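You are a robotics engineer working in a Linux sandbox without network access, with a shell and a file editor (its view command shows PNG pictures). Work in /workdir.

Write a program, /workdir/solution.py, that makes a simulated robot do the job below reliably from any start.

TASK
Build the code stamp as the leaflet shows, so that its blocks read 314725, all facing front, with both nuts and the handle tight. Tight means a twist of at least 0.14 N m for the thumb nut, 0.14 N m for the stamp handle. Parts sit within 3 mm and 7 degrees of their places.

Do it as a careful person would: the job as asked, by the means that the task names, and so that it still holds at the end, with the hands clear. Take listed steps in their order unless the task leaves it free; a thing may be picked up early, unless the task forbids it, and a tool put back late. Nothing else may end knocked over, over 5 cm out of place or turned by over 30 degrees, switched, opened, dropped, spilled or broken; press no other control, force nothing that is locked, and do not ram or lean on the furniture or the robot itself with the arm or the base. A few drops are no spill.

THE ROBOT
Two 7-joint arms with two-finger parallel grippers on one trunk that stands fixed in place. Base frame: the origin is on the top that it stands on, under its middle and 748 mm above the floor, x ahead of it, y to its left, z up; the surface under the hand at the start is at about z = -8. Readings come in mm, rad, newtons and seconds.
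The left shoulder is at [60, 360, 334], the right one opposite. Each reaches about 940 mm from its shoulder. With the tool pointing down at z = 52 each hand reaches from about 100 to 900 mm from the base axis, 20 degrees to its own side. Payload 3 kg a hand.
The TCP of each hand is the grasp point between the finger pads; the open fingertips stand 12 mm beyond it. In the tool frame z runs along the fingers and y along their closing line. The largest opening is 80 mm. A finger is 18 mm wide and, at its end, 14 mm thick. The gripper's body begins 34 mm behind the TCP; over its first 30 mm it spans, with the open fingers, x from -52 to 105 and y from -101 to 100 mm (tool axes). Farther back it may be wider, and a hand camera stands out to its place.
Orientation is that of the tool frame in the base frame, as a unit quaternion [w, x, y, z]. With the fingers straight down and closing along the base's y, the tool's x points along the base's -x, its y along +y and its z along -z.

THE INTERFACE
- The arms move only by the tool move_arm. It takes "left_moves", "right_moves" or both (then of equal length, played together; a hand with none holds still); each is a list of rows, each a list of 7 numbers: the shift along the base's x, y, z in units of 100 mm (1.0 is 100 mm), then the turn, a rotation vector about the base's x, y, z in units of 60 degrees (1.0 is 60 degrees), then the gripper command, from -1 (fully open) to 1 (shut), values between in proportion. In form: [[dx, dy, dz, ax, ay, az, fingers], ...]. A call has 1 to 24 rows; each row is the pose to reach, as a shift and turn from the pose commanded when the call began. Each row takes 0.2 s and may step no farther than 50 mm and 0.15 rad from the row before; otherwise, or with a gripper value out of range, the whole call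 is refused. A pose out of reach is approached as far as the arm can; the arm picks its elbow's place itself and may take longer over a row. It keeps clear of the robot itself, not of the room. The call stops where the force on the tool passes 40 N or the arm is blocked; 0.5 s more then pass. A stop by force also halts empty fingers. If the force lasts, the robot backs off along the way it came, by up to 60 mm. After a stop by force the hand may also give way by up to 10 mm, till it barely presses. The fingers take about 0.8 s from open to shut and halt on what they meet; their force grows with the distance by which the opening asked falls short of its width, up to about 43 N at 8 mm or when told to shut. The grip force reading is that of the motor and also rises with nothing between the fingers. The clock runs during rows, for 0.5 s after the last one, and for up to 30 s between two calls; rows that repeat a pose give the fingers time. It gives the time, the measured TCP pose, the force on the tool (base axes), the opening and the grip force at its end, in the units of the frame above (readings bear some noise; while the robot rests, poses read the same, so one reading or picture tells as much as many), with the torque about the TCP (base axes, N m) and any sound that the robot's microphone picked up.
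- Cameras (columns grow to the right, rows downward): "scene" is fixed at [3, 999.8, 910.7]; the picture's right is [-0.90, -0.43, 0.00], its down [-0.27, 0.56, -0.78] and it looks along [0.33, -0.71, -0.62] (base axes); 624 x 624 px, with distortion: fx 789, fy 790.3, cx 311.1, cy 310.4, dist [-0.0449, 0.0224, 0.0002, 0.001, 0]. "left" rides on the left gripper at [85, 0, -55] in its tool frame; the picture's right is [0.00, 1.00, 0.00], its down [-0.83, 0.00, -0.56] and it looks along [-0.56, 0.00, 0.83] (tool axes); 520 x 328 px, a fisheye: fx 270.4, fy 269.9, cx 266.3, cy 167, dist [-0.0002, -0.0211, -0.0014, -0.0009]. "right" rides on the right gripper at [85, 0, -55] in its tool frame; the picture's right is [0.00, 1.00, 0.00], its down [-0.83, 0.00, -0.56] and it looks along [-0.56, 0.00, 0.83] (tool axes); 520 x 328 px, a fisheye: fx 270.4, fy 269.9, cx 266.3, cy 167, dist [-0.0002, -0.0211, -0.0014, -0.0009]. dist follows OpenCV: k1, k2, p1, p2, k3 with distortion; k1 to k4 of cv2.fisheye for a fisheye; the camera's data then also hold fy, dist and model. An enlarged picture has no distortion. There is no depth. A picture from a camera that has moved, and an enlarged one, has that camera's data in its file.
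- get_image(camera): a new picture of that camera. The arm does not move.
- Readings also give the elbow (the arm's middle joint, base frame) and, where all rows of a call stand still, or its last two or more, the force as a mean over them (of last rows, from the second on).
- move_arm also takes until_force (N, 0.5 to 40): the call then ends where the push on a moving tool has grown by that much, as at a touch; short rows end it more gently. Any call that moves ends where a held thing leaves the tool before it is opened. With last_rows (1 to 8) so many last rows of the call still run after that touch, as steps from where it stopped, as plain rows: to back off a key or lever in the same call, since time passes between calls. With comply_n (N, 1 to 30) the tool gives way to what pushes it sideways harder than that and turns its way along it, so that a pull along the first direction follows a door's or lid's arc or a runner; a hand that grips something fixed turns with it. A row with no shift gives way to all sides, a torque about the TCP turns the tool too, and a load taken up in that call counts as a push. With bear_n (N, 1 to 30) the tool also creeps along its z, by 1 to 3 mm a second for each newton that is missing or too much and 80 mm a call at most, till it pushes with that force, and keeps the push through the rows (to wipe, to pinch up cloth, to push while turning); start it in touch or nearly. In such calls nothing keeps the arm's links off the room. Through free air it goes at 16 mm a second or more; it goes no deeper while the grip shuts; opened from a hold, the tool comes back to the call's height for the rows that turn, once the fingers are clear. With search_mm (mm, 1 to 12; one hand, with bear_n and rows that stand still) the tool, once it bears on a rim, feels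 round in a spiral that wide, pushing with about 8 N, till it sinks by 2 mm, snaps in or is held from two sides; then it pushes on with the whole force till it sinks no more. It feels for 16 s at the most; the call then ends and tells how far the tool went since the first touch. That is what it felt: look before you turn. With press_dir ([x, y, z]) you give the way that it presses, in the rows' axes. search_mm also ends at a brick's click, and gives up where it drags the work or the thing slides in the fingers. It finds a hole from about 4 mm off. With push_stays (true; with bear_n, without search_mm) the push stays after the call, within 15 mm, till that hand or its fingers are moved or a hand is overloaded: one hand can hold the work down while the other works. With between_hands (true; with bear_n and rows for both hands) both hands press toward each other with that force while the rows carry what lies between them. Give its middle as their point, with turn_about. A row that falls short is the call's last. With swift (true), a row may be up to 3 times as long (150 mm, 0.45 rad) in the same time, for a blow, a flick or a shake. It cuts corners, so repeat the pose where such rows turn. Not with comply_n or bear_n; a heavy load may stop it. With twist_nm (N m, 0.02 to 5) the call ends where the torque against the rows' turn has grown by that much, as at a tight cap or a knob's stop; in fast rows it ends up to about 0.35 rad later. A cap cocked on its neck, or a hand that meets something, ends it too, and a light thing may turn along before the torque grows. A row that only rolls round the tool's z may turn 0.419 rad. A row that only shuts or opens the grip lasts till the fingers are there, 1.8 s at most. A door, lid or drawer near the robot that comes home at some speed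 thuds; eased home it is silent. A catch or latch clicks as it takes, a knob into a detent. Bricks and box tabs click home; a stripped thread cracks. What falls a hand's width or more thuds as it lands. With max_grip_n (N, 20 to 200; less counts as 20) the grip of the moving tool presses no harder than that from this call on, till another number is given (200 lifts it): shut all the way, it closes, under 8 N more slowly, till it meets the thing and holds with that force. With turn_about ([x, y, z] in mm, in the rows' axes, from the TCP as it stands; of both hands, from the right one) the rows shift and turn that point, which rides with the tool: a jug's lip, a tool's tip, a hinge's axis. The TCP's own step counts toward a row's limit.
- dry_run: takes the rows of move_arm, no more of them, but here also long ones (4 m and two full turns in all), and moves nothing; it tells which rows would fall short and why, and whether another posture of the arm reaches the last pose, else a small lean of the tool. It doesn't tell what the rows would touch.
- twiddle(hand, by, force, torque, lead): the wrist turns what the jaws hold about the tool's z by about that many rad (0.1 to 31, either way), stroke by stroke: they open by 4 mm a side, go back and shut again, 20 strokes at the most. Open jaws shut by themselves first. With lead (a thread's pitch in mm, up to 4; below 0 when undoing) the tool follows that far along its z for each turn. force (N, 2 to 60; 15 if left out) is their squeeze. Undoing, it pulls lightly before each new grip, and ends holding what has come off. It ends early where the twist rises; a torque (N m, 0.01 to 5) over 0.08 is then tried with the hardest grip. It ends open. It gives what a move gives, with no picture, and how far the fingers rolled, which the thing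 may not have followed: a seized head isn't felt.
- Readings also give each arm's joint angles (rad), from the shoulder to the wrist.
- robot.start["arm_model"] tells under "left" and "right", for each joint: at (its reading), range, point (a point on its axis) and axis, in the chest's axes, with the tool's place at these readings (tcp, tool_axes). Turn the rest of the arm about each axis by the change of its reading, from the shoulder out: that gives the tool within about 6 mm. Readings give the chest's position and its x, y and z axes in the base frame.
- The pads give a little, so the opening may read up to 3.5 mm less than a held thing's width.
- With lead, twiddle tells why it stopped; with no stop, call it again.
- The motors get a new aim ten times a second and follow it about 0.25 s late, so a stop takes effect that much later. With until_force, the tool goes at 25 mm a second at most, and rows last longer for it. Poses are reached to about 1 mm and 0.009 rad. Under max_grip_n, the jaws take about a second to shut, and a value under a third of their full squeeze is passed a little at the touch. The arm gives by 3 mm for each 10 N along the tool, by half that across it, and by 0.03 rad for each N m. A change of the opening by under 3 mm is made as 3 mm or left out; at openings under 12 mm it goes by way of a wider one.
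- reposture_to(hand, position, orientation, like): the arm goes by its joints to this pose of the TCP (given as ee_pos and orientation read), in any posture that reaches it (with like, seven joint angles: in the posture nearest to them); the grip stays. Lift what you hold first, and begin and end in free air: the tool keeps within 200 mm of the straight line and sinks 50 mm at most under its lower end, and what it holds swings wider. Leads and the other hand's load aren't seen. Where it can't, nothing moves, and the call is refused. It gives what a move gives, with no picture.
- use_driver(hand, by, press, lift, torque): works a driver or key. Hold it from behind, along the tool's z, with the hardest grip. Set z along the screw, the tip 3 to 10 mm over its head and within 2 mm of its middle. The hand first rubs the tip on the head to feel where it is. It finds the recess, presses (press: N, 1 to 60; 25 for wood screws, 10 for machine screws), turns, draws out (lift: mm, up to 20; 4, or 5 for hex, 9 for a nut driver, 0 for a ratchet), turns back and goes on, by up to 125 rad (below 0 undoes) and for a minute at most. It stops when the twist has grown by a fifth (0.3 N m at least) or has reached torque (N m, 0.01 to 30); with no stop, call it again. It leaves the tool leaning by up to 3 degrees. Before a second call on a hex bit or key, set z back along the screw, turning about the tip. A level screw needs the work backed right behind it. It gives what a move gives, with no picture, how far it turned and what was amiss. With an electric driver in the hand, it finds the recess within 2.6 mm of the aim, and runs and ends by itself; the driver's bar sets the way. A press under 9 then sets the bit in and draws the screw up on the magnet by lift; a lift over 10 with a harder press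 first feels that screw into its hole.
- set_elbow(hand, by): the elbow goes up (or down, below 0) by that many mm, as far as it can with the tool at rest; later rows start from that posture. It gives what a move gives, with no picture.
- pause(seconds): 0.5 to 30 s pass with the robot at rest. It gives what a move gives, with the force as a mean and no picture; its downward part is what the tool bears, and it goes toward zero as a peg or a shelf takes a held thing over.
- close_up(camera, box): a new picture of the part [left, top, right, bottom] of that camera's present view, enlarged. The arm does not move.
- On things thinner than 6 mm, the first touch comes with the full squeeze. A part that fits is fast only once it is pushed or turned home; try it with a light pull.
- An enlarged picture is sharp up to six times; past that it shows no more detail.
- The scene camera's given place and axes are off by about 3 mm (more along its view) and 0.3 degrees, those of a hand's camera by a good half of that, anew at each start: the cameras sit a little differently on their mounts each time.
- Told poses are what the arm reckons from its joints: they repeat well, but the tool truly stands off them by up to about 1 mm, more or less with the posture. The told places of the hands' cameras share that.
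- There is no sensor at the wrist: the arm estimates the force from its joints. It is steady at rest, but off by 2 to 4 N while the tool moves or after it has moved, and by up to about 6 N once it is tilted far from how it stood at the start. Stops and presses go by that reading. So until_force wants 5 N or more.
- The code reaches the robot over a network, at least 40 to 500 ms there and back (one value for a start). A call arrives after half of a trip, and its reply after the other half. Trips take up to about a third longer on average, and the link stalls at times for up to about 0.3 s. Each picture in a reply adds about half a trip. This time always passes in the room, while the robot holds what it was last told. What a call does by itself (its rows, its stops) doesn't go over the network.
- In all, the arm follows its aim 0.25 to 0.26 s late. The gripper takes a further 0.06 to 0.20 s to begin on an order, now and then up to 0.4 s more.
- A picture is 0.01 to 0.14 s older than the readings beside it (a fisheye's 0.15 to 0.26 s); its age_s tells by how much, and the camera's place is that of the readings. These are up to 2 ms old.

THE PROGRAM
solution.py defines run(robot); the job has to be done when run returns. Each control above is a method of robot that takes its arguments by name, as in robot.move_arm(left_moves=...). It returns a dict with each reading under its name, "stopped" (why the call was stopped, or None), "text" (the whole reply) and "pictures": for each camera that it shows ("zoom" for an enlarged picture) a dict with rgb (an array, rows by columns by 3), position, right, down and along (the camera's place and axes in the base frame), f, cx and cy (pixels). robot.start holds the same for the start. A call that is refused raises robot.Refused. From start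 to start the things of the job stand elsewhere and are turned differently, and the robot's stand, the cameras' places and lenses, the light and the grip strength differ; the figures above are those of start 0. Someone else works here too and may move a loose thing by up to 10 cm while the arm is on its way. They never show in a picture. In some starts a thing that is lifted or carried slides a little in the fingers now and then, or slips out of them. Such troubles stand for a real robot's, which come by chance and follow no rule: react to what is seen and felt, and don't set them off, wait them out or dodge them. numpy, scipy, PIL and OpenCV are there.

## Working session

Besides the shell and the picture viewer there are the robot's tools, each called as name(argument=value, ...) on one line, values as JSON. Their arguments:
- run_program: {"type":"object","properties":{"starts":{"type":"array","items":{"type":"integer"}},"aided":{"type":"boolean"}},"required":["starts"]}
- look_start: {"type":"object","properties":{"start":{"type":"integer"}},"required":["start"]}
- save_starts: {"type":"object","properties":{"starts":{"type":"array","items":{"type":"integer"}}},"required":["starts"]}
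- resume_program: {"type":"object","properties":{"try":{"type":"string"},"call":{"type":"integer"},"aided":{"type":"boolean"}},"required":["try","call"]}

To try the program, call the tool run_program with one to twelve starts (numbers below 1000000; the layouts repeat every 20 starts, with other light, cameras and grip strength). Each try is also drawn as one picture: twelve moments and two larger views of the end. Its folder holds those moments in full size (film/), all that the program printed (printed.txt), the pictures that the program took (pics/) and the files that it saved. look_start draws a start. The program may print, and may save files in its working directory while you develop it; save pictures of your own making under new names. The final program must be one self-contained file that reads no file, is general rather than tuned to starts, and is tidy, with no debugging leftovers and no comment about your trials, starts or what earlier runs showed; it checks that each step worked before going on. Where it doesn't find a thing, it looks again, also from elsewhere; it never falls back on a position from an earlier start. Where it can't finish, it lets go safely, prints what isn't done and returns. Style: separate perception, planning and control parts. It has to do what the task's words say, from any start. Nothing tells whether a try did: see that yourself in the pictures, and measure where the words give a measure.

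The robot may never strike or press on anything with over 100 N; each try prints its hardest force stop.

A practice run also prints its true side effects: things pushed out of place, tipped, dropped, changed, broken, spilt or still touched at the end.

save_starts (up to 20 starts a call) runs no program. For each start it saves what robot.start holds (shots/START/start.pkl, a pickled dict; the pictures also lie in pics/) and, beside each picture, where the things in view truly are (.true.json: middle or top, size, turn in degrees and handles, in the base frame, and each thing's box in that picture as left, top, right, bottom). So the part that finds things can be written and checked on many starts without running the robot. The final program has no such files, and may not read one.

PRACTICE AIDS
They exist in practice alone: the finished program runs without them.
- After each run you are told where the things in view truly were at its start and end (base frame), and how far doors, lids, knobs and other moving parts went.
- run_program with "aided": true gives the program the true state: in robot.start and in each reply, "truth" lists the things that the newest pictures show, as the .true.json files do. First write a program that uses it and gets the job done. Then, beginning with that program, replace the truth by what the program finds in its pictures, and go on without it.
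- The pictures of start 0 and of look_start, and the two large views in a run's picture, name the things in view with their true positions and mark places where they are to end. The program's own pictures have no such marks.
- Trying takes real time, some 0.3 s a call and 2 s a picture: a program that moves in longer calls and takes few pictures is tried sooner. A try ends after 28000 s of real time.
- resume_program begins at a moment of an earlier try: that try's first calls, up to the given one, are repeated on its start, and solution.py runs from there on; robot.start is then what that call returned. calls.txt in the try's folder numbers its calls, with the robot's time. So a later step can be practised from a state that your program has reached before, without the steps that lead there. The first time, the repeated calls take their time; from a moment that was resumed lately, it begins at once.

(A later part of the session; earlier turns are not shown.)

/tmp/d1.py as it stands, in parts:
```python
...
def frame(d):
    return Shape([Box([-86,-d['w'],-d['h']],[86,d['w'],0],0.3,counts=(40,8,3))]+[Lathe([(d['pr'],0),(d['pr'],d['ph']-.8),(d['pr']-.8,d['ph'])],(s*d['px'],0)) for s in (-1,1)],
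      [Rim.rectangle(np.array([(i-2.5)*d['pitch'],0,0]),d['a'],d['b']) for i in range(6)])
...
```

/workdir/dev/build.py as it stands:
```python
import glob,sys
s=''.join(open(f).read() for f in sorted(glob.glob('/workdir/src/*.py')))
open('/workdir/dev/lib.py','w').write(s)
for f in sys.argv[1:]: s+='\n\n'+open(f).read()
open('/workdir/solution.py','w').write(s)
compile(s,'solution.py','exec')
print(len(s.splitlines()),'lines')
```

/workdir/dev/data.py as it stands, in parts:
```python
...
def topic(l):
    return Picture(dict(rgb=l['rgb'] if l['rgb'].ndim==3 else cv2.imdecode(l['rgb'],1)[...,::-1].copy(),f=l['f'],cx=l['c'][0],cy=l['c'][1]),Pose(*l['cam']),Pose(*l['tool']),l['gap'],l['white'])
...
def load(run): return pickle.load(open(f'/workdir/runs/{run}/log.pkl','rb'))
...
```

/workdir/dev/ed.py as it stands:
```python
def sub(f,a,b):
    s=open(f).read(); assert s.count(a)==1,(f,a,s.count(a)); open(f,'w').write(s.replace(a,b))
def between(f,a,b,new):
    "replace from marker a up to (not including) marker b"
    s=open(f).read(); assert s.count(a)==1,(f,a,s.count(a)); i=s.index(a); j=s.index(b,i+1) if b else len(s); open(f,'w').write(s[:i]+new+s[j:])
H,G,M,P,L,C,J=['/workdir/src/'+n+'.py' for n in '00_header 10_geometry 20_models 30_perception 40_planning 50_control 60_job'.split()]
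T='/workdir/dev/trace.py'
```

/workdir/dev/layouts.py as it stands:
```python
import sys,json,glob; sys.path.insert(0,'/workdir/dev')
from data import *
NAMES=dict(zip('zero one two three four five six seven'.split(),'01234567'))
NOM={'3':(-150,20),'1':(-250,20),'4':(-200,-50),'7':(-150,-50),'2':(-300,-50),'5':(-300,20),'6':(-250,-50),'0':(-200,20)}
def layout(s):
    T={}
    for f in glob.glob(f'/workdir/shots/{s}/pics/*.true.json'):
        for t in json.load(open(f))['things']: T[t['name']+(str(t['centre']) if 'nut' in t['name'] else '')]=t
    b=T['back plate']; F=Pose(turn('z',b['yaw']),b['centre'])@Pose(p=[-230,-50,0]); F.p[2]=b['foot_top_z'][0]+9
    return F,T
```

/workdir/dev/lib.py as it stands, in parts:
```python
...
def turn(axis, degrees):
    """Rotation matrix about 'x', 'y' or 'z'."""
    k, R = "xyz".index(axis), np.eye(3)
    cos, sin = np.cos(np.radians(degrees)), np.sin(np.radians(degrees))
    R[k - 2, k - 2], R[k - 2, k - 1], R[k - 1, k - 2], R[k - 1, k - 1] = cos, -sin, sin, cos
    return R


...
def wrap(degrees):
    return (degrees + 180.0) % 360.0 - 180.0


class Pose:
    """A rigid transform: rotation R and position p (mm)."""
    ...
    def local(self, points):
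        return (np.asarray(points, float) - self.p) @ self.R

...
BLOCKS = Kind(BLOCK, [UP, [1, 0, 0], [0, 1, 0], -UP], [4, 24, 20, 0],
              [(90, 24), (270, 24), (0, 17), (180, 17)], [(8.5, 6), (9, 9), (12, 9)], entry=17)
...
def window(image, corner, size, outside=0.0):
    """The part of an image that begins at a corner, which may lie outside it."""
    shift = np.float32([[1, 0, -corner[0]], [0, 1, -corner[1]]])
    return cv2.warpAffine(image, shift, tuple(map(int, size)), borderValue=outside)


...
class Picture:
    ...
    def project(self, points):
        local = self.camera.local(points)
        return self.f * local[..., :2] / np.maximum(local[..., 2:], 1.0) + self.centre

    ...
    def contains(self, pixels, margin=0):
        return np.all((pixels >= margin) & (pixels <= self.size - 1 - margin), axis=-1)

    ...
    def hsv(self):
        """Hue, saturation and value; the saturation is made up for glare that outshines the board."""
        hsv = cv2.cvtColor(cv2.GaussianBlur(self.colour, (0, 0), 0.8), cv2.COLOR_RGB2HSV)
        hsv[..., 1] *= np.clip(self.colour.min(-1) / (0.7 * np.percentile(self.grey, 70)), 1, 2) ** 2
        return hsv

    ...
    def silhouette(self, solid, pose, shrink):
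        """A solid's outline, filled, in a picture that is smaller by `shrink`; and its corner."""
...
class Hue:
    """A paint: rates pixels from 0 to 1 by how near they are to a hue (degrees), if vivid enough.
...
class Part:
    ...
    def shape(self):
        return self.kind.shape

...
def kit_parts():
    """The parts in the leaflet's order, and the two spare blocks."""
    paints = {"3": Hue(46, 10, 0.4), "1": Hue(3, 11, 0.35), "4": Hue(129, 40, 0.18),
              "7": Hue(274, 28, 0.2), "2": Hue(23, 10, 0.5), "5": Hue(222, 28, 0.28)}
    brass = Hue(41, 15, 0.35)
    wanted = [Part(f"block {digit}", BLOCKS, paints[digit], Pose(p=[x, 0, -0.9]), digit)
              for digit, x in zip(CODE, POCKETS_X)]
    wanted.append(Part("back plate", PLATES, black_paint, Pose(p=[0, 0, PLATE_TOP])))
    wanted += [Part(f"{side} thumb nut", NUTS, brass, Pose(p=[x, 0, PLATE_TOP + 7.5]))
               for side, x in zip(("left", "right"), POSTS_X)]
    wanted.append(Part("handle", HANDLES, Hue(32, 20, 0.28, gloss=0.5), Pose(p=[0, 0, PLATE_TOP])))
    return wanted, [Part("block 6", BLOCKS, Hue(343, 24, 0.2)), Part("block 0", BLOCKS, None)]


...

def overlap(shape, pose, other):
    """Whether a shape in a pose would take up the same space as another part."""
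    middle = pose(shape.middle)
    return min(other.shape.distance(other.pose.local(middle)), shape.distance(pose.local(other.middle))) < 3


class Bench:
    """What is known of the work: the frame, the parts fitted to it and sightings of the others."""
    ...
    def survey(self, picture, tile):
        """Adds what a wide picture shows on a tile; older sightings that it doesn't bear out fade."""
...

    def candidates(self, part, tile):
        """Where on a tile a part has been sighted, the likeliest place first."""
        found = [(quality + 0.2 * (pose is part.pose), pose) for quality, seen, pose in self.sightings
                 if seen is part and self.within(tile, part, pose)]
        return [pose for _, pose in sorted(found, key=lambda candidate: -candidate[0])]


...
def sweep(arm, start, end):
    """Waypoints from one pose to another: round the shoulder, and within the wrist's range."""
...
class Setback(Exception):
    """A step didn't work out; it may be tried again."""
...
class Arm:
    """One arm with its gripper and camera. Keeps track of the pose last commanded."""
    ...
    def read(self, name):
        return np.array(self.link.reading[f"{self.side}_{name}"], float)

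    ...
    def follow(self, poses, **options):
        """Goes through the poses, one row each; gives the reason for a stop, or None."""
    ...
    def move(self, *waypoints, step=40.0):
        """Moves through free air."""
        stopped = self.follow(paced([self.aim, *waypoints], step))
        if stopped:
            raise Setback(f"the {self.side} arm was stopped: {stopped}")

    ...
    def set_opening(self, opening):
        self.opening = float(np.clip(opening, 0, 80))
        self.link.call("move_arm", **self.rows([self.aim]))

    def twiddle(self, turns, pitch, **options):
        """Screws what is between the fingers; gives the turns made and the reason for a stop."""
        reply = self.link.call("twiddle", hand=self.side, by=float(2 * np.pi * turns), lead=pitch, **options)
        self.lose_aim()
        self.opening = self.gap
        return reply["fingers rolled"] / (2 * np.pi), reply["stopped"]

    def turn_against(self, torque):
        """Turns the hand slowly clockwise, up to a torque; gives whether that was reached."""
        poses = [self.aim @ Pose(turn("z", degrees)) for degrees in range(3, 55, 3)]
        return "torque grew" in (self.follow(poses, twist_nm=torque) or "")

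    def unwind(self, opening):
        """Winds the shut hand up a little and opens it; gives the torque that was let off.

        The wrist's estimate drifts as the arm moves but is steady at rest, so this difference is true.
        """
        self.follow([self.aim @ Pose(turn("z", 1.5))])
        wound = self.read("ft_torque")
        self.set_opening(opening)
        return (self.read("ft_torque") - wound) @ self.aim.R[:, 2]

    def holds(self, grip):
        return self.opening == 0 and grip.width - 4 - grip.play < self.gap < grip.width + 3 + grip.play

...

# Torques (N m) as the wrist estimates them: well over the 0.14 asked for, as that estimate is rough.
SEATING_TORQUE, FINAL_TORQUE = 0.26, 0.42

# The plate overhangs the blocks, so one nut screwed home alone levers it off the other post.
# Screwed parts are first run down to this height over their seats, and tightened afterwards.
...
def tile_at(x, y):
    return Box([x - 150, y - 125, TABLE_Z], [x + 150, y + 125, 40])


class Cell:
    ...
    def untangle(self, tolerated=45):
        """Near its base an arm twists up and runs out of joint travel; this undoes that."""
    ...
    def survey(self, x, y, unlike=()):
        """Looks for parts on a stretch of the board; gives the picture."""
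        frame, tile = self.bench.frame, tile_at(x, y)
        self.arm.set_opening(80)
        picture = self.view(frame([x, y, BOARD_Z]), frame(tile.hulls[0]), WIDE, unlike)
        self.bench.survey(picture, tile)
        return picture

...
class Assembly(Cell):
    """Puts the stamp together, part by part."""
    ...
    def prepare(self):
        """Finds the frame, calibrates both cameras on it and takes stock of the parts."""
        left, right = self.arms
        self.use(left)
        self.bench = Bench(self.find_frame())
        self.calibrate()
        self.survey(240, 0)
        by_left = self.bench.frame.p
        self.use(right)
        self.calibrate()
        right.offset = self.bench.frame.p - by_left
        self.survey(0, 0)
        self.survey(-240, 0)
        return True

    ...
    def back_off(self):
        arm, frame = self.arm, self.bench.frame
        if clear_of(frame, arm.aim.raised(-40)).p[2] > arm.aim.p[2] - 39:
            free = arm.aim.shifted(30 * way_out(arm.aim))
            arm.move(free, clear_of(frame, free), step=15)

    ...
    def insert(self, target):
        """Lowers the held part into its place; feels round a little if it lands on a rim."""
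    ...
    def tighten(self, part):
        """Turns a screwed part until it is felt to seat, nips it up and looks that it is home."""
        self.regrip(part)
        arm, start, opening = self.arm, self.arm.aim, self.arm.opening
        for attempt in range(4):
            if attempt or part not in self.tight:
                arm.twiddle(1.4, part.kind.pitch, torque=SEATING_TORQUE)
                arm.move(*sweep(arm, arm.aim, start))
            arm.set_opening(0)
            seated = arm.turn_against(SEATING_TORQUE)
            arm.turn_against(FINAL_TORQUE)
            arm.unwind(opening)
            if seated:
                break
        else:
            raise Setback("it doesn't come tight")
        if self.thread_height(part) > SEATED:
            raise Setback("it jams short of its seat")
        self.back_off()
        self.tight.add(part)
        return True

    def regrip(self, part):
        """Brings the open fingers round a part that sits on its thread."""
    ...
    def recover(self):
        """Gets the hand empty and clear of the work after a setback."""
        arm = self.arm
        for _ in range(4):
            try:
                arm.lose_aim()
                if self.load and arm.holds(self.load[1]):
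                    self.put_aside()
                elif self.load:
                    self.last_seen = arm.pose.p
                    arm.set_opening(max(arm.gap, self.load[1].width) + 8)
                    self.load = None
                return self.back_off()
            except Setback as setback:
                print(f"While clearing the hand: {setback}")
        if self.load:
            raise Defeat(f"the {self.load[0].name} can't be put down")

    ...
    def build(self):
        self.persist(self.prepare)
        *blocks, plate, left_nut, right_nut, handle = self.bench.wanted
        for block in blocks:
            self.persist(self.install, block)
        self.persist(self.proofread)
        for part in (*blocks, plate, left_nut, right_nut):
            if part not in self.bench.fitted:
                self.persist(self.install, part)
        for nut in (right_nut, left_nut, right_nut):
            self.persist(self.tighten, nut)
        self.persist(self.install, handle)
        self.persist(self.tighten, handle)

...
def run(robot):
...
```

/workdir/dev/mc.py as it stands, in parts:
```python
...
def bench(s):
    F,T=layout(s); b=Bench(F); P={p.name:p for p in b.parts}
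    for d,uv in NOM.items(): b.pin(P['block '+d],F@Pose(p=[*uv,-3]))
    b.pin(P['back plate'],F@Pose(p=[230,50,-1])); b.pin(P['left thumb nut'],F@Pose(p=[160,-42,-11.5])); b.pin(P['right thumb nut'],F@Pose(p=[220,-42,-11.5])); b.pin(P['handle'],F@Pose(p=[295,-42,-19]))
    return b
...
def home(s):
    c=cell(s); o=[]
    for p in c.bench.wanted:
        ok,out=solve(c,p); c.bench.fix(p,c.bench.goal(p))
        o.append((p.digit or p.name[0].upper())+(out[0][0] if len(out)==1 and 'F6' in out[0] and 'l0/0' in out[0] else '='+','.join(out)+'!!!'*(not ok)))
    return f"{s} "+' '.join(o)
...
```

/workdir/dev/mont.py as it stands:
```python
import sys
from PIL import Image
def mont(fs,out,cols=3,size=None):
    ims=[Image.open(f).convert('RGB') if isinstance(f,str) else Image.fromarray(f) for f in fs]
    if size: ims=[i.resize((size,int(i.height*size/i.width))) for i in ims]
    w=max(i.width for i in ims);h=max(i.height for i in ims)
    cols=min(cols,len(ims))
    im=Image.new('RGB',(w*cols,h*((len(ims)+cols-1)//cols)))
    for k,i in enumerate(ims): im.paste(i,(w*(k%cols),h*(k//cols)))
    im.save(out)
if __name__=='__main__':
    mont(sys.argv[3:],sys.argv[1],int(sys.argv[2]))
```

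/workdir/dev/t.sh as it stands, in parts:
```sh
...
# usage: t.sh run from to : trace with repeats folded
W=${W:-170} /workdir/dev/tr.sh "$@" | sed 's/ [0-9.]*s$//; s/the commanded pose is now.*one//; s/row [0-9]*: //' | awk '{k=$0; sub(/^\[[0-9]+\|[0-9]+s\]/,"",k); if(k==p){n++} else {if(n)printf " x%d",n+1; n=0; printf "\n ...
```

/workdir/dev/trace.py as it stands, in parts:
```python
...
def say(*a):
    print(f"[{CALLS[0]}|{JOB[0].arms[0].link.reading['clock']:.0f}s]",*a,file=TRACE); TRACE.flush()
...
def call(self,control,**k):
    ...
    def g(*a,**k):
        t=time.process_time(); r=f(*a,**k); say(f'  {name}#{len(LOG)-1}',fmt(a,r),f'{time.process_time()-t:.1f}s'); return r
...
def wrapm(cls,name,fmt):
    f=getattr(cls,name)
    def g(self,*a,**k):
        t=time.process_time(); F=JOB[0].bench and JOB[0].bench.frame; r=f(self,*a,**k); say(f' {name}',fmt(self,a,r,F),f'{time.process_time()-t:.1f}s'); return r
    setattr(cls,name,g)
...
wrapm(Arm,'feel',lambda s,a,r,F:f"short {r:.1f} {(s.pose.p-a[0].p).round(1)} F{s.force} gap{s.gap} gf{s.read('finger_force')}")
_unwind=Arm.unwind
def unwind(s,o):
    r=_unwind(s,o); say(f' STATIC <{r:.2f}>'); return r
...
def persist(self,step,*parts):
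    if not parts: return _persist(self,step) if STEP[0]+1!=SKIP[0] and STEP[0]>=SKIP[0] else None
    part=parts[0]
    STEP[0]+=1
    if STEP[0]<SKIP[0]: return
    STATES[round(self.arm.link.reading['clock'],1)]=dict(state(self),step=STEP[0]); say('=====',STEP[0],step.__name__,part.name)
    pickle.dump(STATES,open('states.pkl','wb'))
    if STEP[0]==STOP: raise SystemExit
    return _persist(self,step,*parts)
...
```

```bash
cd /workdir && cat > /tmp/e.py <<'E'
from ed import *
sub(P,'''    paints = {"3": Hue(46, 10, 0.4), "1": Hue(3, 11, 0.35), "4": Hue(129, 40, 0.18),
              "7": Hue(274, 28, 0.2), "2": Hue(23, 10, 0.5), "5": Hue(222, 28, 0.28)}''','''    paints = {"3": Hue(45, 11, 0.4), "1": Hue(2, 12, 0.35), "4": Hue(124, 40, 0.18),
              "7": Hue(279, 28, 0.2), "2": Hue(22, 11, 0.5), "5": Hue(220, 28, 0.28)}''')
sub(P,"Hue(41, 15, 0.35)","Hue(41, 17, 0.35)")
sub(P,"Hue(32, 20, 0.28, gloss=0.5)","Hue(29, 22, 0.28, gloss=0.5)")
sub(P,'''def overlap(shape, pose, other):''','''def hue_offset(part, picture):
    """By how many degrees a part's hue is off from that of its paint."""
    mask, corner = picture.silhouette(part.shape, part.pose, 1)
    hues, saturation, _ = picture.hsv[window(mask, -corner, picture.size) > 0].T
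    return np.median(wrap(hues - part.paint.hue)[saturation >= np.median(saturation)])


def overlap(shape, pose, other):''')
sub(P,'''    def candidates(self, part, tile):''','''    def match_hues(self, picture):
        """The blocks' colours vary together from kit to kit; tunes their paints to those in a picture."""
        blocks = [part for part in self.parts if part.kind is BLOCKS and part.paint]
        shift = np.median([hue_offset(part, picture) for part in blocks
                           if part.pose is not None and picture.contains(picture.project(part.middle))] or [0])
        for part in blocks:
            part.paint = replace(part.paint, hue=part.paint.hue + shift)

    def candidates(self, part, tile):''')
sub(J,'''        self.survey(0, 0)
        self.survey(-240, 0)
''','''        self.bench.match_hues(self.survey(-240, 0))
        self.survey(0, 0)
''')
sub(T,"_unwind=Arm.unwind\n","wrapm(Bench,'match_hues',lambda s,a,r,F:f'{s.parts[0].paint.hue-45:.1f}')\n_unwind=Arm.unwind\n")
E
PYTHONPATH=dev python3 /tmp/e.py; python3 dev/build.py; cat > dev/hues3.py <<'E'
import sys,os,glob; os.environ['OPENBLAS_NUM_THREADS']='1'; sys.path.insert(0,'dev')
from data import *
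from layouts import NOM
cv2.setNumThreads(1)
def one(run):
    L=load(run); l=L[11]; F=Pose(*l['frame']); b=Bench(F); pc=topic(l); t=tile_at(-240,0)
    b.survey(pc,t); b.match_hues(pc); sh=b.parts[0].paint.hue-45; b.sightings=[]; b.survey(pc,t); o=[]
    for p in b.parts:
        if p.kind is BLOCKS and p.paint:
            d=p.name[-1]
            if p.pose is None: o.append(d+':----- '); continue
            q=max(q for q,s,P in b.sightings if P is p.pose)
            o.append(f"{d}:{hue_offset(p,pc):+3.0f}/{q*100:2.0f}"+(' ' if np.linalg.norm(F.local(p.middle)[:2]-NOM[d])<8 else '?'))
    return f"{run[9:]:4}{sh:+5.1f} "+''.join(o)
from multiprocessing import Pool
for r in Pool(2).map(one,sys.argv[1:]): print(r)
E
python3 dev/hues3.py 035_start{65,67,71,79} 040_start{89,90,97} 041_start{113,118,119} 042_start{133,136,139,124}; python3 - <<'E'
import json,glob
f=sorted(glob.glob('/workdir/shots/*/pics/*left*.true.json'))[0]; d=json.load(open(f)); d=d['things'] if isinstance(d,dict) and 'things' in d else d
print(d[0] if isinstance(d,list) else str(d)[:600])
E
grep ===== runs/042_start128/trace.txt | tail -6
```

```text
2212 lines
65   -3.8 3: +1/86 1: -1/78 4: -6/70 7: -5/69 2: +1/71 5: +3/67?6: +0/83 
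67   +8.9 3: -5/79 1: +0/74 4: +0/67 7: -6/70 2: -8/75 5: +1/72 6: +1/75 
71   +7.7 3: -1/90 1: +3/84 4: +9/70 7: -6/86 2: -2/77 5: -0/75?6: +1/76 
79   +7.8 3: -2/91 1: +3/76 4: +9/80 7: -6/81 2: -1/83 5: +1/74 6: +0/82 
89   -5.6 3: +3/80 1: -1/75 4: +2/72 7: -5/76 2: -0/84 5: +4/79 6: -3/85 
90   -5.6 3: -0/81 1: -1/76 4: +4/67 7: -1/77 2: -2/77 5: +6/70 6: +2/83 
97   -3.9 3: +0/85 1: +0/84 4: -9/77 7: -4/64 2: -0/85 5: -2/71 6: +1/86 
113  -4.2 3: -0/80 1: -1/73 4: -7/75 7: -2/79 2: +0/77 5: +1/61 6: -0/76 
118  +6.1 3: +0/80 1: +2/73 4: +6/85 7: -9/76 2: -1/80 5: +0/66 6: -2/73 
119  +2.1 3: -0/78 1: +1/73 4: +3/67 7: -5/70 2: -1/74 5: +2/68 6: +0/73 
133  -3.4 3: +1/88 1: -2/70 4: +0/84 7: -7/75 2: +0/81 5: +1/65 6: -5/77 
136  -5.5 3: +2/87 1: -3/67 4: -7/75 7: -5/77?2: -0/78 5: +0/56 6: -1/72 
139  -8.9 3: +2/89 1: -1/77 4: -1/76 7: +0/74 2: +3/85 5: +6/68 6: -1/81 
124  +3.8 3: -2/89 1: +1/79 4: +4/81 7: -6/83 2: -0/86 5: +0/73 6: +1/83 
{'name': 'number one block', 'centre': [394.0, 313.0, 20.0], 'size': [17.0, 24.0, 32.0], 'yaw': -101.0, 'tilt': 0, 'foot_top_z': [4.0, 36.0], 'box': [118, 0, 147, 29]}
[537|1139s] ===== 10 tighten right thumb nut
[565|1229s] ===== 11 tighten left thumb nut
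[596|1322s] ===== 12 tighten right thumb nut
[625|1366s] ===== 13 install handle
[682|1517s] ===== 14 tighten handle
[714|1581s] ===== 15 tighten end
```

```bash
cd /workdir && sed -i 's/Hue(279, 28/Hue(277, 28/' src/30_perception.py && cat > dev/tq.py <<'E'
# dev shim (after trace.py): true nut angles (aided) and static torques
def truth(tag=''):
    j=JOB[0]; out={}
    for cam in (j.arm.side,'scene'):
        r=j.arm.link.call('get_image',camera=cam); T=r['truth']; T=T['things'] if isinstance(T,dict) and 'things' in T else T
        for t in T:
            u=j.bench.frame.local(t['centre']) if 'centre' in t else None
            if 'nut' in t['name']: out['R' if u[0]>0 else 'L']=int(t['yaw'])
            elif 'plate' in t['name']: out['P']=(int(t['yaw']),t['tilt'])
            elif 'handle' in t['name'] and abs(u[0])<30: out['H']=int(t['yaw'])
        if 'R' in out and 'L' in out: break
    return ' '.join(f'{k}{out[k]}' for k in 'LRHP' if k in out)
def probe(arm,degs,o=38):
    arm.set_opening(0); T=[arm.read('ft_torque')[2]]; F=arm.force
    for d in degs:
        n=int(abs(d)/3.01)+1; arm.follow([arm.aim@Pose(turn('z',d*(k+1)/n)) for k in range(n)]); T.append(arm.read('ft_torque')[2])
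    F=arm.force; arm.set_opening(o); return (np.array(T)-arm.read('ft_torque')[2]).round(2),(F-arm.force).round(0)
E
cat > /tmp/o.py <<'E'
RESUME='/workdir/runs/042_start128'
_tw=Arm.twiddle
def tw(s,*a,**k):
    r=_tw(s,*a,**k); say('TRUE',truth()); return r
Arm.twiddle=tw
_uw2=Arm.unwind
def uw(s,o):
    r=_uw2(s,o); say('TRUE',truth()); return r
Arm.unwind=uw
_b3=Assembly.build
def b3(self):
    say('TRUE',truth()); _b3(self)
    for part in self.bench.wanted[8:6:-1]:
        self.regrip(part); say('=====',part.name,truth())
        for d in (1.5,-1,-1.5,-2,-2.5,-3,-4,-5,-6,-8,-10): say('PROBE',d,*probe(self.arm,[d]),truth())
        self.back_off()
Assembly.build=b3
E
python3 dev/build.py dev/trace.py dev/tq.py /tmp/o.py
```

```text
2375 lines
```

resume_program(try="042_start128", call=537, aided=true)

```text
start 128: the program ran to its end; ended at 1524 s after 212 calls; force stops 0; side effects: none; picture: runs/043_start128/film.png
truly, at the start (base frame, mm): number one block middle [279.0, 231.0, 20.0], turned -90.0 degrees; number two block middle [210.0, 281.0, 20.0], turned -90.0 degrees; number three block middle [279.0, 131.0, 20.0], turned -90.0 degrees; number four block middle [209.0, 181.0, 20.0], turned -90.0 degrees; number five block middle [280.0, 281.0, 20.0], turned -90.0 degrees; number seven block middle [209.0, 131.0, 20.0], turned -90.0 degrees; back plate middle [306.0, -250.0, 24.0], turned -90.0 degrees; thumb nut middle [216.0, -179.0, 12.0], turned -90.0 degrees; thumb nut middle [216.0, -239.0, 12.0], turned -90.0 degrees; stamp handle middle [216.0, -314.0, 40.0], turned -90.0 degrees; leaflet middle [557.0, -21.0, 125.0], turned -90.0 degrees; red t-shirt middle [347.0, 488.0, 29.0], its own corners (two of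 the hem, then the upper outer ends) [[280.0, 495.0, -3.0], [341.0, 488.0, -2.0], [381.0, 398.0, -1.0], [291.0, 551.0, -3.0]], the middle of its top edge [449.0, 464.0, -2.0], 19% lying open; returns basket middle [356.0, 480.0, 25.0], turned -90.0 degrees; number zero block middle [279.0, 181.0, 20.0], turned -90.0 degrees; number six block middle [209.0, 231.0, 20.0], turned -90.0 degrees
truly, at the end (base frame, mm): back plate middle [258.0, -19.0, 48.0], turned -90.0 degrees; thumb nut middle [258.0, 55.0, 54.0], turned 83.0 degrees; thumb nut middle [257.0, -93.0, 54.0], turned 148.0 degrees; stamp handle middle [258.0, -19.0, 82.0], turned -37.0 degrees
Not done: the left thumb nut isn't tight; the right thumb nut isn't tight.
```

```bash
cd /workdir; ls runs | tail -2; grep -v -e remeasure -e measure_ -e untwist -e dry -e survey runs/043_start128/trace.txt | cut -c1-150 | sed 's/  */ /g; s/(left hand): the torque grew by the amount asked; the commanded pose//; s/the twist at the wrist rose to the torque asked for/STOP/'
```

```text
042_start139
043_start128
[539|1141s] ODD get_image {'taken': ''}
[539|1141s] TRUE L34 R107 P(-91, 0)
[539|1141s] ===== 10 install handle
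[544|1151s] ODD set_elbow {'left hand out of reach, approached as far as the arm can': 'row 1'}
[557|1168s] measure#2 handle [296.1 -40.1 -19.4][0.1 0.1 6.7] q0.78 0.8s
[559|1168s] plan left j[0.9 0.4] final=True cost1.1 w36+0 pick-144.0,[ 0. -25. 0.] place-90.0,[ -0. -25. -0.] target[ 0. -0. 23.][ 0. 0. 60.] 0.
[577|1200s] feel short 5.3 [0.1 0.5 5.3] F[-2. 1.4 2.4] gap34.7 gf25.3 0.0s
[593|1274s] twiddle 15.1 None ['fingers rolled: 15.08', 'strokes: 6'] [-0.2 -0.6 80.2][-179.9 0.1 20.7] 53.8
[594|1274s] TRUE L34 R107 H179 P(-91, 0)
[597|1292s] twiddle 2.5 None ['fingers rolled: 2.513', 'strokes: 2'] [-0.9 -0.8 79.4][-179.7 0.1 -3.5] 53.8
[598|1292s] TRUE L34 R107 H35 P(-91, 0)
[603|1298s] ===== 11 tighten handle
[616|1352s] twiddle 8.8 STOP ['fingers rolled: 2.688', 'strokes: 5'] [ 1.1 0.1 80.5][-179.7 -0.3 -17
[617|1352s] TRUE L34 R107 H-35 P(-89, 0)
[620|1358s] move_arm 0 stopped in row 3  [-0.5 -0.5 80.5][-179.9 0.2 161.7] 3
[621|1365s] move_arm 0 None [-0.1 -0.7 80.9][179.9 0.3 108. ] 34.6
[623|1367s] STATIC <0.26>
[624|1367s] TRUE L34 R107 H-38 P(-91, 0)
[639|1386s] ===== right thumb nut L34 R107 H-38 P(-91, 0)
[643|1390s] PROBE 1.5 [0.01 0.02] [-0. 0. 0.] L34 R106 H-37 P(-91, 0)
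[647|1395s] PROBE -1 [ 0.05 -0.03] [ 0. 0. -0.] L34 R106 H-37 P(-91, 0)
[651|1399s] PROBE -1.5 [-0.02 0.02] [-0. 0. 0.] L34 R108 H-37 P(-91, 0)
[655|1403s] PROBE -2 [-0.01 -0.02] [ 0. -0. 0.] L34 R110 H-37 P(-91, 0)
[659|1408s] PROBE -2.5 [ 0.13 -0.01] [ 0. -0. 0.] L34 R112 H-37 P(-91, 0)
[663|1412s] PROBE -3 [-0.03 0. ] [-0. 0. 0.] L34 R115 H-37 P(-91, 0)
[667|1417s] PROBE -4 [-0.08 -0.01] [0. 0. 0.] L34 R119 H-37 P(-91, 0)
[671|1421s] PROBE -5 [ 0.13 -0.03] [-0. 0. 0.] L34 R124 H-37 P(-91, 0)
[675|1426s] PROBE -6 [-0.05 0.01] [0. 0. 0.] L34 R130 H-37 P(-91, 0)
[679|1431s] PROBE -8 [0.02 0.02] [-0. -0. 0.] L34 R138 H-37 P(-91, 0)
[683|1436s] PROBE -10 [-0.04 -0.01] [ 0. -0. -0.] L34 R148 H-37 P(-91, 0)
[691|1452s] ODD set_elbow {'right hand out of reach, approached as far as the arm can': 'row 1'}
[700|1462s] ===== left thumb nut L34 R148 H-37 P(-91, 0)
[704|1467s] PROBE 1.5 [0.07 0.03] [ 1. -1. 0.] L33 R148 H-37 P(-91, 0)
[708|1471s] PROBE -1 [-0.01 0. ] [0. 1. 0.] L34 R148 H-37 P(-91, 0)
[712|1476s] PROBE -1.5 [ 0.03 -0.03] [ 0. 2. -1.] L35 R148 H-37 P(-91, 0)
[716|1480s] PROBE -2 [0.02 0.02] [-1. -2. 1.] L37 R148 H-37 P(-91, 0)
[720|1484s] PROBE -2.5 [-0.03 0.01] [-0. 0. 0.] L40 R148 H-37 P(-91, 0)
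[724|1489s] PROBE -3 [-0.11 0.02] [-0. -3. -1.] L43 R148 H-37 P(-91, 0)
[728|1493s] PROBE -4 [-0.08 -0.02] [-1. -0. -1.] L47 R148 H-37 P(-91, 0)
[732|1498s] PROBE -5 [-0.03 0.02] [ 0. -1. 0.] L52 R148 H-37 P(-91, 0)
[736|1502s] PROBE -6 [-0.05 -0.03] [ 1. -1. -0.] L58 R148 H-37 P(-91, 0)
[740|1507s] PROBE -8 [-0.05 0. ] [-2. 1. -0.] L66 R148 H-37 P(-91, 0)
[744|1512s] PROBE -10 [ 0.16 -0.47] [3. 0. 5.] L83 R148 H-37 P(-90, 7)
```

```bash
cd /workdir && ls runs/043_start128/pics | grep png | tail -5; python3 - <<'E'
import glob,cv2,numpy as np
f=sorted(glob.glob('/workdir/runs/043_start128/pics/*.png'))[-4:]
ims=[cv2.imread(x) for x in f]
cv2.imwrite('/tmp/a.png',np.hstack([cv2.resize(i,None,fx=328/i.shape[0],fy=328/i.shape[0]) for i in ims]))
E
tail -14 runs/043_start128/calls.txt
PYTHONPATH=dev python3 - <<'E'
from ed import *
sub(T,"    STEP[0]+=1\n    if STEP[0]<SKIP[0]: return\n","    STEP[0]=max(STEP[0]+1,10 if step.__name__=='tighten' else min(self.bench.wanted.index(part)+1,9))\n    if STEP[0]<SKIP[0]: return\n")
sub(T,"if STEP[0]+1!=SKIP[0] and STEP[0]>=SKIP[0] else None","if SKIP[0]<7 else None")
E
python3 dev/build.py dev/trace.py dev/tq.py /tmp/o.py
```

```text
789_right.png
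793_right.png
798_right.png
802_right.png
806_right.png
736 1502.7 s get_image
737 1504.3 s move_arm
738 1505.8 s move_arm
739 1507.1 s move_arm
740 1507.4 s get_image
741 1509.0 s move_arm
742 1510.7 s move_arm
743 1512.4 s move_arm
744 1512.8 s get_image
745 1514.8 s move_arm
746 1516.7 s move_arm
747 1517.2 s dry_run
748 1522.2 s move_arm
749 1523.6 s move_arm
2375 lines
```

View /tmp/a.png

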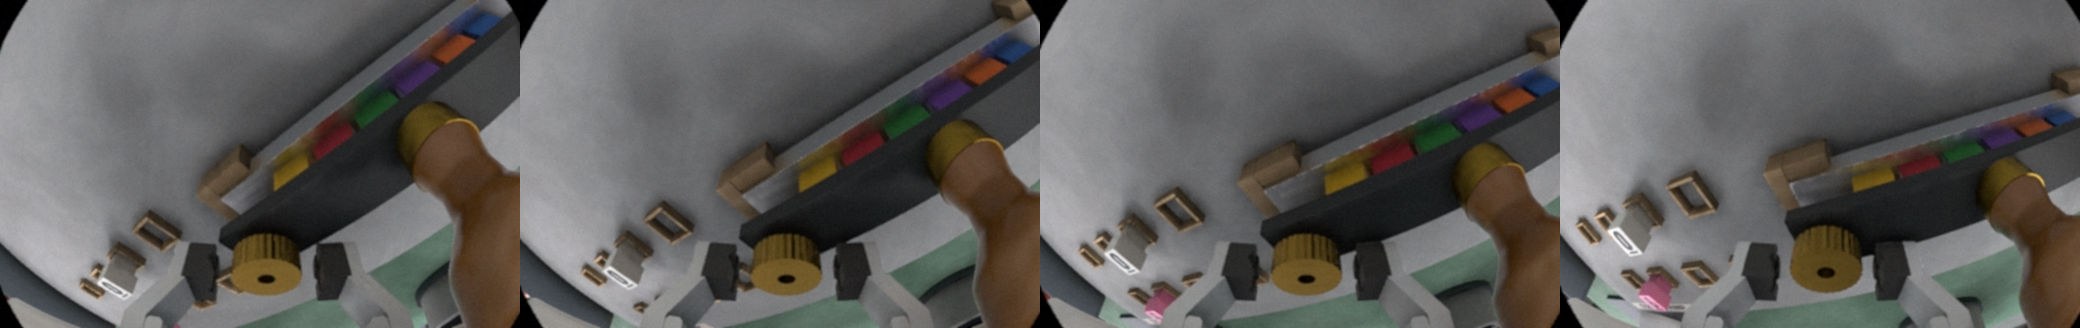

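resume_program(try="042_start128", call=537, aided=true)

```text
start 128: the program ran to its end; ended at 1750 s after 301 calls; force stops 0; side effects: none; picture: runs/044_start128/film.png
truly, at the start (base frame, mm): number one block middle [279.0, 231.0, 20.0], turned -90.0 degrees; number two block middle [210.0, 281.0, 20.0], turned -90.0 degrees; number three block middle [279.0, 131.0, 20.0], turned -90.0 degrees; number four block middle [209.0, 181.0, 20.0], turned -90.0 degrees; number five block middle [280.0, 281.0, 20.0], turned -90.0 degrees; number seven block middle [209.0, 131.0, 20.0], turned -90.0 degrees; back plate middle [306.0, -250.0, 24.0], turned -90.0 degrees; thumb nut middle [216.0, -179.0, 12.0], turned -90.0 degrees; thumb nut middle [216.0, -239.0, 12.0], turned -90.0 degrees; stamp handle middle [216.0, -314.0, 40.0], turned -90.0 degrees; leaflet middle [557.0, -21.0, 125.0], turned -90.0 degrees; red t-shirt middle [347.0, 488.0, 29.0], its own corners (two of the hem, then the upper outer ends) [[280.0, 495.0, -3.0], [341.0, 488.0, -2.0], [381.0, 398.0, -1.0], [291.0, 551.0, -3.0]], the middle of its top edge [449.0, 464.0, -2.0], 19% lying open; returns basket middle [356.0, 480.0, 25.0], turned -90.0 degrees; number zero block middle [279.0, 181.0, 20.0], turned -90.0 degrees; number six block middle [209.0, 231.0, 20.0], turned -90.0 degrees
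truly, at the end (base frame, mm): number one block middle [258.0, 11.0, 24.0], turned -90.0 degrees; number two block middle [259.0, -49.0, 24.0], turned -90.0 degrees; number three block middle [259.0, 31.0, 24.0], turned -90.0 degrees; number four block middle [258.0, -9.0, 24.0], turned -90.0 degrees; number five block middle [258.0, -69.0, 24.0], turned -90.0 degrees; number seven block middle [259.0, -29.0, 24.0], turned -90.0 degrees; back plate middle [262.0, -19.0, 49.0], turned -90.0 degrees; thumb nut middle [263.0, 55.0, 56.0], turned -104.0 degrees; thumb nut middle [262.0, -93.0, 55.0], turned 36.0 degrees; stamp handle middle [266.0, -19.0, 83.0], turned -42.0 degrees
Trying to tighten the left thumb nut: there is no clear way for the arm
The stamp is built and reads 314725.
```

```bash
cd /workdir && cat > dev/q.sh <<'E'
grep -v -e remeasure -e measure -e untwist -e dry -e survey -e ODD -e " plan " runs/$(ls runs | tail -1)/trace.txt | sed 's/  */ /g; s/(\w* hand): the torque grew by the amount asked; the commanded pose//; s/the twist at the wrist rose to the torque asked for/STOP/; s/^\[[0-9]*|//; s/move_arm 0//' | cut -c1-${W:-130}
E
chmod +x dev/q.sh; dev/q.sh
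```

```text
1141s] TRUE L34 R107 P(-91, 0)
1141s] ===== 10 tighten right thumb nut
1206s] twiddle 8.8 STOP ['fingers rolled: 7.278', 'strokes: 6'] [73.8 0.2 38.1][-179.6 0.5 148.2] 39.7
1206s] TRUE L34 R43 P(-90, 0)
1215s]  None [73.9 -0.1 38.3][179.8 -0. 111.5] 24.8
1220s]  None [73.8 -0.8 38.4][179.9 0.1 57.1] 25.0
1222s] STATIC <0.02>
1222s] TRUE L34 R38 P(-90, 0)
1235s] twiddle 8.8 STOP ['fingers rolled: 0.035', 'strokes: 2'] [73.8 -1. 38.1][-179.7 -0. 50.2] 38.8
1235s] TRUE L34 R37 P(-90, 0)
1245s]  stopped in row 10 (left hand): the torque grew by the amount asked; the commanded pos [73.7 -0.1 37.7][-179.9 -0. 138.8] 2
1252s]  None [74.1 -0.4 38.2][179.9 -0.1 84.6] 25.0
1254s] STATIC <-0.11>
1254s] TRUE L34 R34 P(-90, 0)
1259s] ===== 11 tighten left thumb nut
1259s] SETBACK there is no clear way for the arm
1334s] twiddle 8.8 STOP ['fingers rolled: 4.712', 'strokes: 6'] [-74. 0.5 38.6][ 179.7 0.1 -115.9] 38.8
1334s] TRUE L-99 R34 P(-91, 0)
1343s]  stopped in row 3 (right hand): the torque grew by the amount asked; the commanded pos [-74.4 -0.2 38.3][-180. -0.2 8.2] 24
1348s]  None [-74.2 0.2 38.3][-180. -0. -45.4] 25.1
1350s] STATIC <0.23>
1350s] TRUE L-113 R34 P(-91, 0)
1355s] ===== 12 tighten right thumb nut
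1382s]  stopped in row 3  [74.7 -0.2 36.3][-179.8 0.1 162.5] 25.2
1387s]  None [74.1 -0.4 36.2][-179.8 0. 109. ] 24.8
1390s] STATIC <0.31>
1390s] TRUE L-113 R34 P(-91, 0)
1394s] ===== 13 install handle
1443s] feel short 5.2 [0.3 0.5 5.2] F[-0.7 -0.9 -3.8] gap34.6 gf24.5 0.0s
1519s] twiddle 15.1 None ['fingers rolled: 15.08', 'strokes: 6'] [-0.7 -0.4 80.1][179.3 -0. 20.4] 53.8
1519s] TRUE L-113 R34 H174 P(-91, 0)
1540s] twiddle 3.5 None ['fingers rolled: 3.526', 'strokes: 2'] [-0.6 -0.4 79.5][179.2 -0.2 -1.8] 53.8
1540s] TRUE L-113 R34 H-28 P(-91, 0)
1546s] ===== 14 tighten handle
1584s] twiddle 8.8 STOP ['fingers rolled: 0.297', 'strokes: 2'] [-0.3 0.1 79.6][179.7 0. 143.7] 53.8
1584s] TRUE L-113 R35 H-42 P(-90, 0)
1589s]  stopped in row 3  [-0.3 -0.1 80.5][179.9 0.2 162.2] 34.7
1592s]  stopped in row 8  [-0.8 0.5 80.7][-180. 0.1 144.4] 34.6
1595s] STATIC <0.12>
1595s] TRUE L-113 R34 H-42 P(-91, 0)
1613s] ===== right thumb nut L-113 R34 H-42 P(-91, 0)
1618s] PROBE 1.5 [0.1 0.07] [-0. -0. 0.] L-113 R34 H-42 P(-91, 0)
1622s] PROBE -1 [ 0.02 -0.12] [ 0. 1. -0.] L-113 R35 H-42 P(-90, 0)
1626s] PROBE -1.5 [ 0.05 -0.18] [ 0. -0. -0.] L-113 R35 H-42 P(-90, 0)
1630s] PROBE -2 [-0.04 -0.18] [ 0. -0. 0.] L-113 R35 H-42 P(-90, 0)
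1635s] PROBE -2.5 [ 0.04 -0.15] [ 0. -1. 0.] L-113 R35 H-42 P(-90, 0)
1639s] PROBE -3 [ 0. -0.11] [0. 0. 1.] L-113 R35 H-42 P(-90, 0)
1643s] PROBE -4 [0.11 0.01] [-0. 1. -0.] L-113 R35 H-42 P(-90, 0)
1648s] PROBE -5 [-0.04 0.01] [ 0. -1. 1.] L-113 R35 H-42 P(-90, 0)
1652s] PROBE -6 [ 0. -0.26] [2. 1. 0.] L-113 R35 H-42 P(-90, 0)
1657s] PROBE -8 [-0.2 -0.27] [ 2. -0. 0.] L-113 R36 H-42 P(-90, 0)
1662s] PROBE -10 [ 0.04 -0.05] [ 0. -0. -0.] L-113 R36 H-42 P(-90, 0)
1688s] ===== left thumb nut L-113 R36 H-42 P(-90, 0)
1693s] PROBE 1.5 [-0.01 0. ] [-0. 0. -0.] L-113 R36 H-42 P(-91, 0)
1697s] PROBE -1 [-0.05 -0.11] [-0. -1. 0.] L-112 R36 H-42 P(-90, 0)
1701s] PROBE -1.5 [-0.05 -0.15] [-0. -1. -0.] L-112 R36 H-42 P(-90, 0)
1705s] PROBE -2 [ 0.02 -0.17] [-0. 1. -0.] L-111 R36 H-42 P(-90, 0)
1709s] PROBE -2.5 [ 0. -0.07] [-1. -1. 0.] L-111 R36 H-42 P(-90, 0)
1714s] PROBE -3 [-0.06 -0.09] [-2. -1. 2.] L-110 R36 H-42 P(-90, 0)
1718s] PROBE -4 [-0.04 -0.07] [ 0. -0. -0.] L-110 R36 H-42 P(-90, 0)
1723s] PROBE -5 [ 0. -0.05] [-0. -0. -0.] L-110 R36 H-42 P(-90, 0)
1728s] PROBE -6 [0. 0.03] [ 0. -1. 1.] L-110 R36 H-42 P(-90, 0)
1732s] PROBE -8 [-0.04 -0.15] [-0. 0. -0.] L-105 R36 H-42 P(-90, 0)
1738s] PROBE -10 [ 0.15 -0.78] [4. 1. 5.] L-104 R36 H-42 P(-90, 7)
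```

```bash
cd /workdir && grep -B4 -A3 SETBACK runs/044_start128/trace.txt | cut -c1-200; grep -h " dry " runs/042*/trace.txt | cut -d' ' -f2- | sed 's/[0-9.]\+ mm//; s/row [0-9]*//' | cut -c1-70 | sort | uniq -c | sort -rn | head; cat > /tmp/e.py <<'E'
from ed import *
between(C,'    def turn_against(','    def holds(','''    def turn_against(self, torque):
        """Turns the hand slowly clockwise, up to a torque."""
        self.follow([self.aim @ Pose(turn("z", degrees)) for degrees in range(3, 55, 3)], twist_nm=torque)

    def proof_torque(self, opening):
        """Shuts the hand, winds it up a little and opens it; gives the torque that was let off.

        The wrist's estimate drifts as the arm moves but is steady at rest, so this difference is true.
        """
        self.set_opening(0)
        self.follow([self.aim @ Pose(turn("z", 1.7))])
        wound = self.read("ft_torque")
        self.set_opening(opening)
        return (self.read("ft_torque") - wound) @ self.aim.R[:, 2]

''')
sub(J,'''                arm.twiddle(1.4, part.kind.pitch''','''                arm.twiddle(2, part.kind.pitch''')
sub(J,'''            seated = arm.turn_against(SEATING_TORQUE)
            arm.turn_against(FINAL_TORQUE)
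            arm.unwind(opening)
            if seated:
''','''            arm.turn_against(SEATING_TORQUE)
            arm.turn_against(FINAL_TORQUE)
            if any(arm.proof_torque(opening) > PROOF_TORQUE for _ in range(10)):
''')
sub(J,'''Turns a screwed part until it is felt to seat, nips it up and looks that it is home.''','''Turns a screwed part to its seat, nips it up, feels that it is tight and looks that it is home.''')
between(J,"# Torques (N m) as the wrist","# The plate overhangs",'''# Torques (N m). Those to turn up to lie well over the 0.14 asked for, as they are only roughly felt.
SEATING_TORQUE, FINAL_TORQUE, PROOF_TORQUE = 0.26, 0.42, 0.16

''')
sub(J,"for nut in (right_nut, left_nut, right_nut):","for nut in (right_nut, left_nut) * 2:")
s=open(T).read().replace("Arm.unwind","Arm.proof_torque"); open(T,'w').write(s)
E
PYTHONPATH=dev python3 /tmp/e.py
```

```text
[571|1256s]   measure_on_axis#1 [74.4 -0.2 30.2][0.3 0.1 0. ] q0.95 0.3s
[572|1259s] ===== 11 tighten left thumb nut
[573|1259s]   dry row 12: joint 1, 6, 7 at its end (1 is at the shoulder)
[574|1259s]   dry row 18: joint 1, 6, 7 at its end (1 is at the shoulder)
[574|1259s] SETBACK there is no clear way for the arm
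[579|1270s]  untwist left [ 0.1 -0.   0.8] [ 0.8 -0.   0.1  2.5  0.   0.7 -0.7]
[585|1282s] ODD set_elbow {'right hand out of reach, approached as far as the arm can': 'row 1'}
[586|1283s]  untwist right [ 0.9 -0.  -0. ] [ 0.9 -0.  -0.   2.5  0.   0.7 -0.7]
      8   dry : joint 2, 7 at its end (1 is at the shoulder)
      2   dry : would meet the robot's body
      2   dry : would meet the other arm
```

```bash
cd /workdir && cat > /tmp/e.py <<'E'
from ed import *
sub(J,'''                return self.back_off()
''','''                self.back_off()
                return self.untangle(tolerated=0)
''')
sub(J,'''Gets the hand empty and clear of the work after a setback.''','''Gets the hand empty and the arm clear of the work, in its plain posture, after a setback.''')
sub(J,'''            raise Setback("it doesn't come tight")
''','''            raise Setback("it doesn't come tight")
        arm.move(*sweep(arm, arm.aim, start))
''')
E
PYTHONPATH=dev python3 /tmp/e.py; python3 dev/build.py; ls shots | wc -l; ls shots/1000/pics; du -sh shots runs; df -h /workdir | tail -1
```

```text
2213 lines
60
000_left.json
000_left.png
000_left.true.json
000_right.json
000_right.png
000_right.true.json
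000_scene.json
000_scene.png
000_scene.true.json
185M	shots
2.7G	runs
/dev/vda        252G  4.3G   77G   6% /
```

save_starts(starts=[1040,1041,1042,1043,1044,1045,1046,1047,1048,1049,1050,1051,1052,1053,1054,1055,1056,1057,1058,1059])

```text
shots/1040: start.pkl, pics/000_scene.true.json, pics/000_right.true.json, pics/000_left.true.json
shots/1041: start.pkl, pics/000_scene.true.json, pics/000_right.true.json, pics/000_left.true.json
shots/1042: start.pkl, pics/000_scene.true.json, pics/000_right.true.json, pics/000_left.true.json
shots/1043: start.pkl, pics/000_scene.true.json, pics/000_right.true.json, pics/000_left.true.json
shots/1044: start.pkl, pics/000_scene.true.json, pics/000_right.true.json, pics/000_left.true.json
shots/1045: start.pkl, pics/000_scene.true.json, pics/000_right.true.json, pics/000_left.true.json
shots/1046: start.pkl, pics/000_scene.true.json, pics/000_right.true.json, pics/000_left.true.json
shots/1047: start.pkl, pics/000_scene.true.json, pics/000_right.true.json, pics/000_left.true.json
shots/1048: start.pkl, pics/000_scene.true.json, pics/000_right.true.json, pics/000_left.true.json
shots/1049: start.pkl, pics/000_scene.true.json, pics/000_right.true.json, pics/000_left.true.json
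shots/1050: start.pkl, pics/000_scene.true.json, pics/000_right.true.json, pics/000_left.true.json
shots/1051: start.pkl, pics/000_scene.true.json, pics/000_right.true.json, pics/000_left.true.json
shots/1052: start.pkl, pics/000_scene.true.json, pics/000_right.true.json, pics/000_left.true.json
shots/1053: start.pkl, pics/000_scene.true.json, pics/000_right.true.json, pics/000_left.true.json
shots/1054: start.pkl, pics/000_scene.true.json, pics/000_right.true.json, pics/000_left.true.json
shots/1055: start.pkl, pics/000_scene.true.json, pics/000_right.true.json, pics/000_left.true.json
shots/1056: start.pkl, pics/000_scene.true.json, pics/000_right.true.json, pics/000_left.true.json
shots/1057: start.pkl, pics/000_scene.true.json, pics/000_right.true.json, pics/000_left.true.json
shots/1058: start.pkl, pics/000_scene.true.json, pics/000_right.true.json, pics/000_left.true.json
shots/1059: start.pkl, pics/000_scene.true.json, pics/000_right.true.json, pics/000_left.true.json
```

```bash
cd /workdir && cat > dev/scan.py <<'E'
import sys,glob,pickle,os; sys.path.insert(0,'dev')
from data import *
def stats(pics):
    o=[]
    for c in ('left','right'):
        im=np.float32(pics[c]['rgb'][20:300,90:430]); g=im.mean(-1); sat=np.ptp(im,axis=-1)/(g+1)
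        k=sat<np.percentile(sat,35); cast=np.median(im[k]/(g[k,None]+.1),0)
        lap=g-cv2.medianBlur(g,3); noise=np.mean(np.abs(lap)[np.abs(lap)<8])
        g1=np.abs(cv2.Sobel(g,-1,1,0)); g2=np.abs(cv2.Sobel(cv2.GaussianBlur(g,(0,0),1.5),-1,1,0))
        o+=[np.median(g),np.percentile(g,5),(g>245).mean()*100,(cast[0]-cast[2])*100,noise,np.percentile(g1,99.7)/np.percentile(g2,99.7)]
    im=np.float32(pics['scene']['rgb']); h=cv2.cvtColor(im,cv2.COLOR_RGB2HSV); k=(h[...,1]>.6)&(np.abs(wrap(h[...,0]))<16)&(h[...,2]>40)
    return o+[np.median(wrap(h[...,0][k])),np.median(h[...,1][k])*100]
S={}
for f in glob.glob('shots/*/start.pkl'): S['s'+f.split('/')[1]]=stats(pickle.load(open(f,'rb'))['pictures'])
for f in glob.glob('runs/0[34]*/lens.pkl'): S['r'+f.split('/')[1][9:]]=stats(pickle.load(open(f,'rb')))
K=list(S); A=np.array([S[k] for k in K]); run=np.array([k[0]=='r' for k in K])
for j,n in enumerate([c+n for c in 'LR' for n in ('med','p5','sat','cast','noise','sharp')]+['hue','satur']):
    o=np.argsort(A[:,j]); print(n.ljust(7),'runs',A[run,j].min().round(1),A[run,j].max().round(1),'| low',[(K[i],round(float(A[i,j]),1)) for i in o[:3]],'high',[(K[i],round(float(A[i,j]),1)) for i in o[-3:]])
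E
python3 dev/scan.py | tr -d "'(),"
```

```text
Lmed    runs 54.3 124.3 | low [r83 54.3 r113 56.7 r108 61.7] high [r90 124.3 s1045 125.0 s19 145.7]
Lp5     runs 19.7 54.3 | low [s1020 16.0 s1015 18.0 s1056 18.3] high [r124 51.3 s1044 53.3 r28 54.3]
Lsat    runs 0.0 0.0 | low [s3 0.0 s1039 0.0 s1009 0.0] high [r134 0.0 r90 0.0 s19 0.1]
Lcast   runs -43.4 5.5 | low [r90 -43.4 s15 -33.8 r95 -25.0] high [s4 4.8 r48 5.5 s1054 33.3]
Lnoise  runs 0.4 1.3 | low [s1038 0.4 s1037 0.4 r49 0.4] high [s1054 1.3 r120 1.3 s1005 1.3]
Lsharp  runs 1.5 2.2 | low [s1028 1.3 s1003 1.5 s7 1.5] high [r118 2.1 s1052 2.1 r25 2.2]
Rmed    runs 53.0 131.7 | low [r112 53.0 r104 54.7 s1012 61.0] high [r70 128.0 s1055 129.0 r128 131.7]
Rp5     runs 17.3 58.3 | low [r69 17.3 r112 19.7 s1008 20.3] high [r70 45.3 r45 48.0 r128 58.3]
Rsat    runs 0.0 0.0 | low [s3 0.0 s1039 0.0 s1009 0.0] high [r134 0.0 r90 0.0 r83 0.0]
Rcast   runs -24.5 4.6 | low [r59 -24.5 r90 -20.0 s1054 -17.7] high [s1006 8.5 s18 12.2 s1015 15.5]
Rnoise  runs 0.4 1.4 | low [r105 0.4 s16 0.4 s1012 0.4] high [s1041 1.4 s1009 1.4 r89 1.4]
Rsharp  runs 1.5 2.4 | low [r132 1.5 s5 1.5 s10 1.5] high [s1020 2.3 s1 2.3 r81 2.4]
hue     runs -11.6 15.3 | low [r82 -11.6 r90 -10.7 r83 -10.3] high [s1019 15.0 r128 15.3 s6 15.5]
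satur   runs 61.2 73.8 | low [r136 61.2 s1040 61.3 r82 61.3] high [s1045 76.5 s1016 79.3 s1048 79.7]
```

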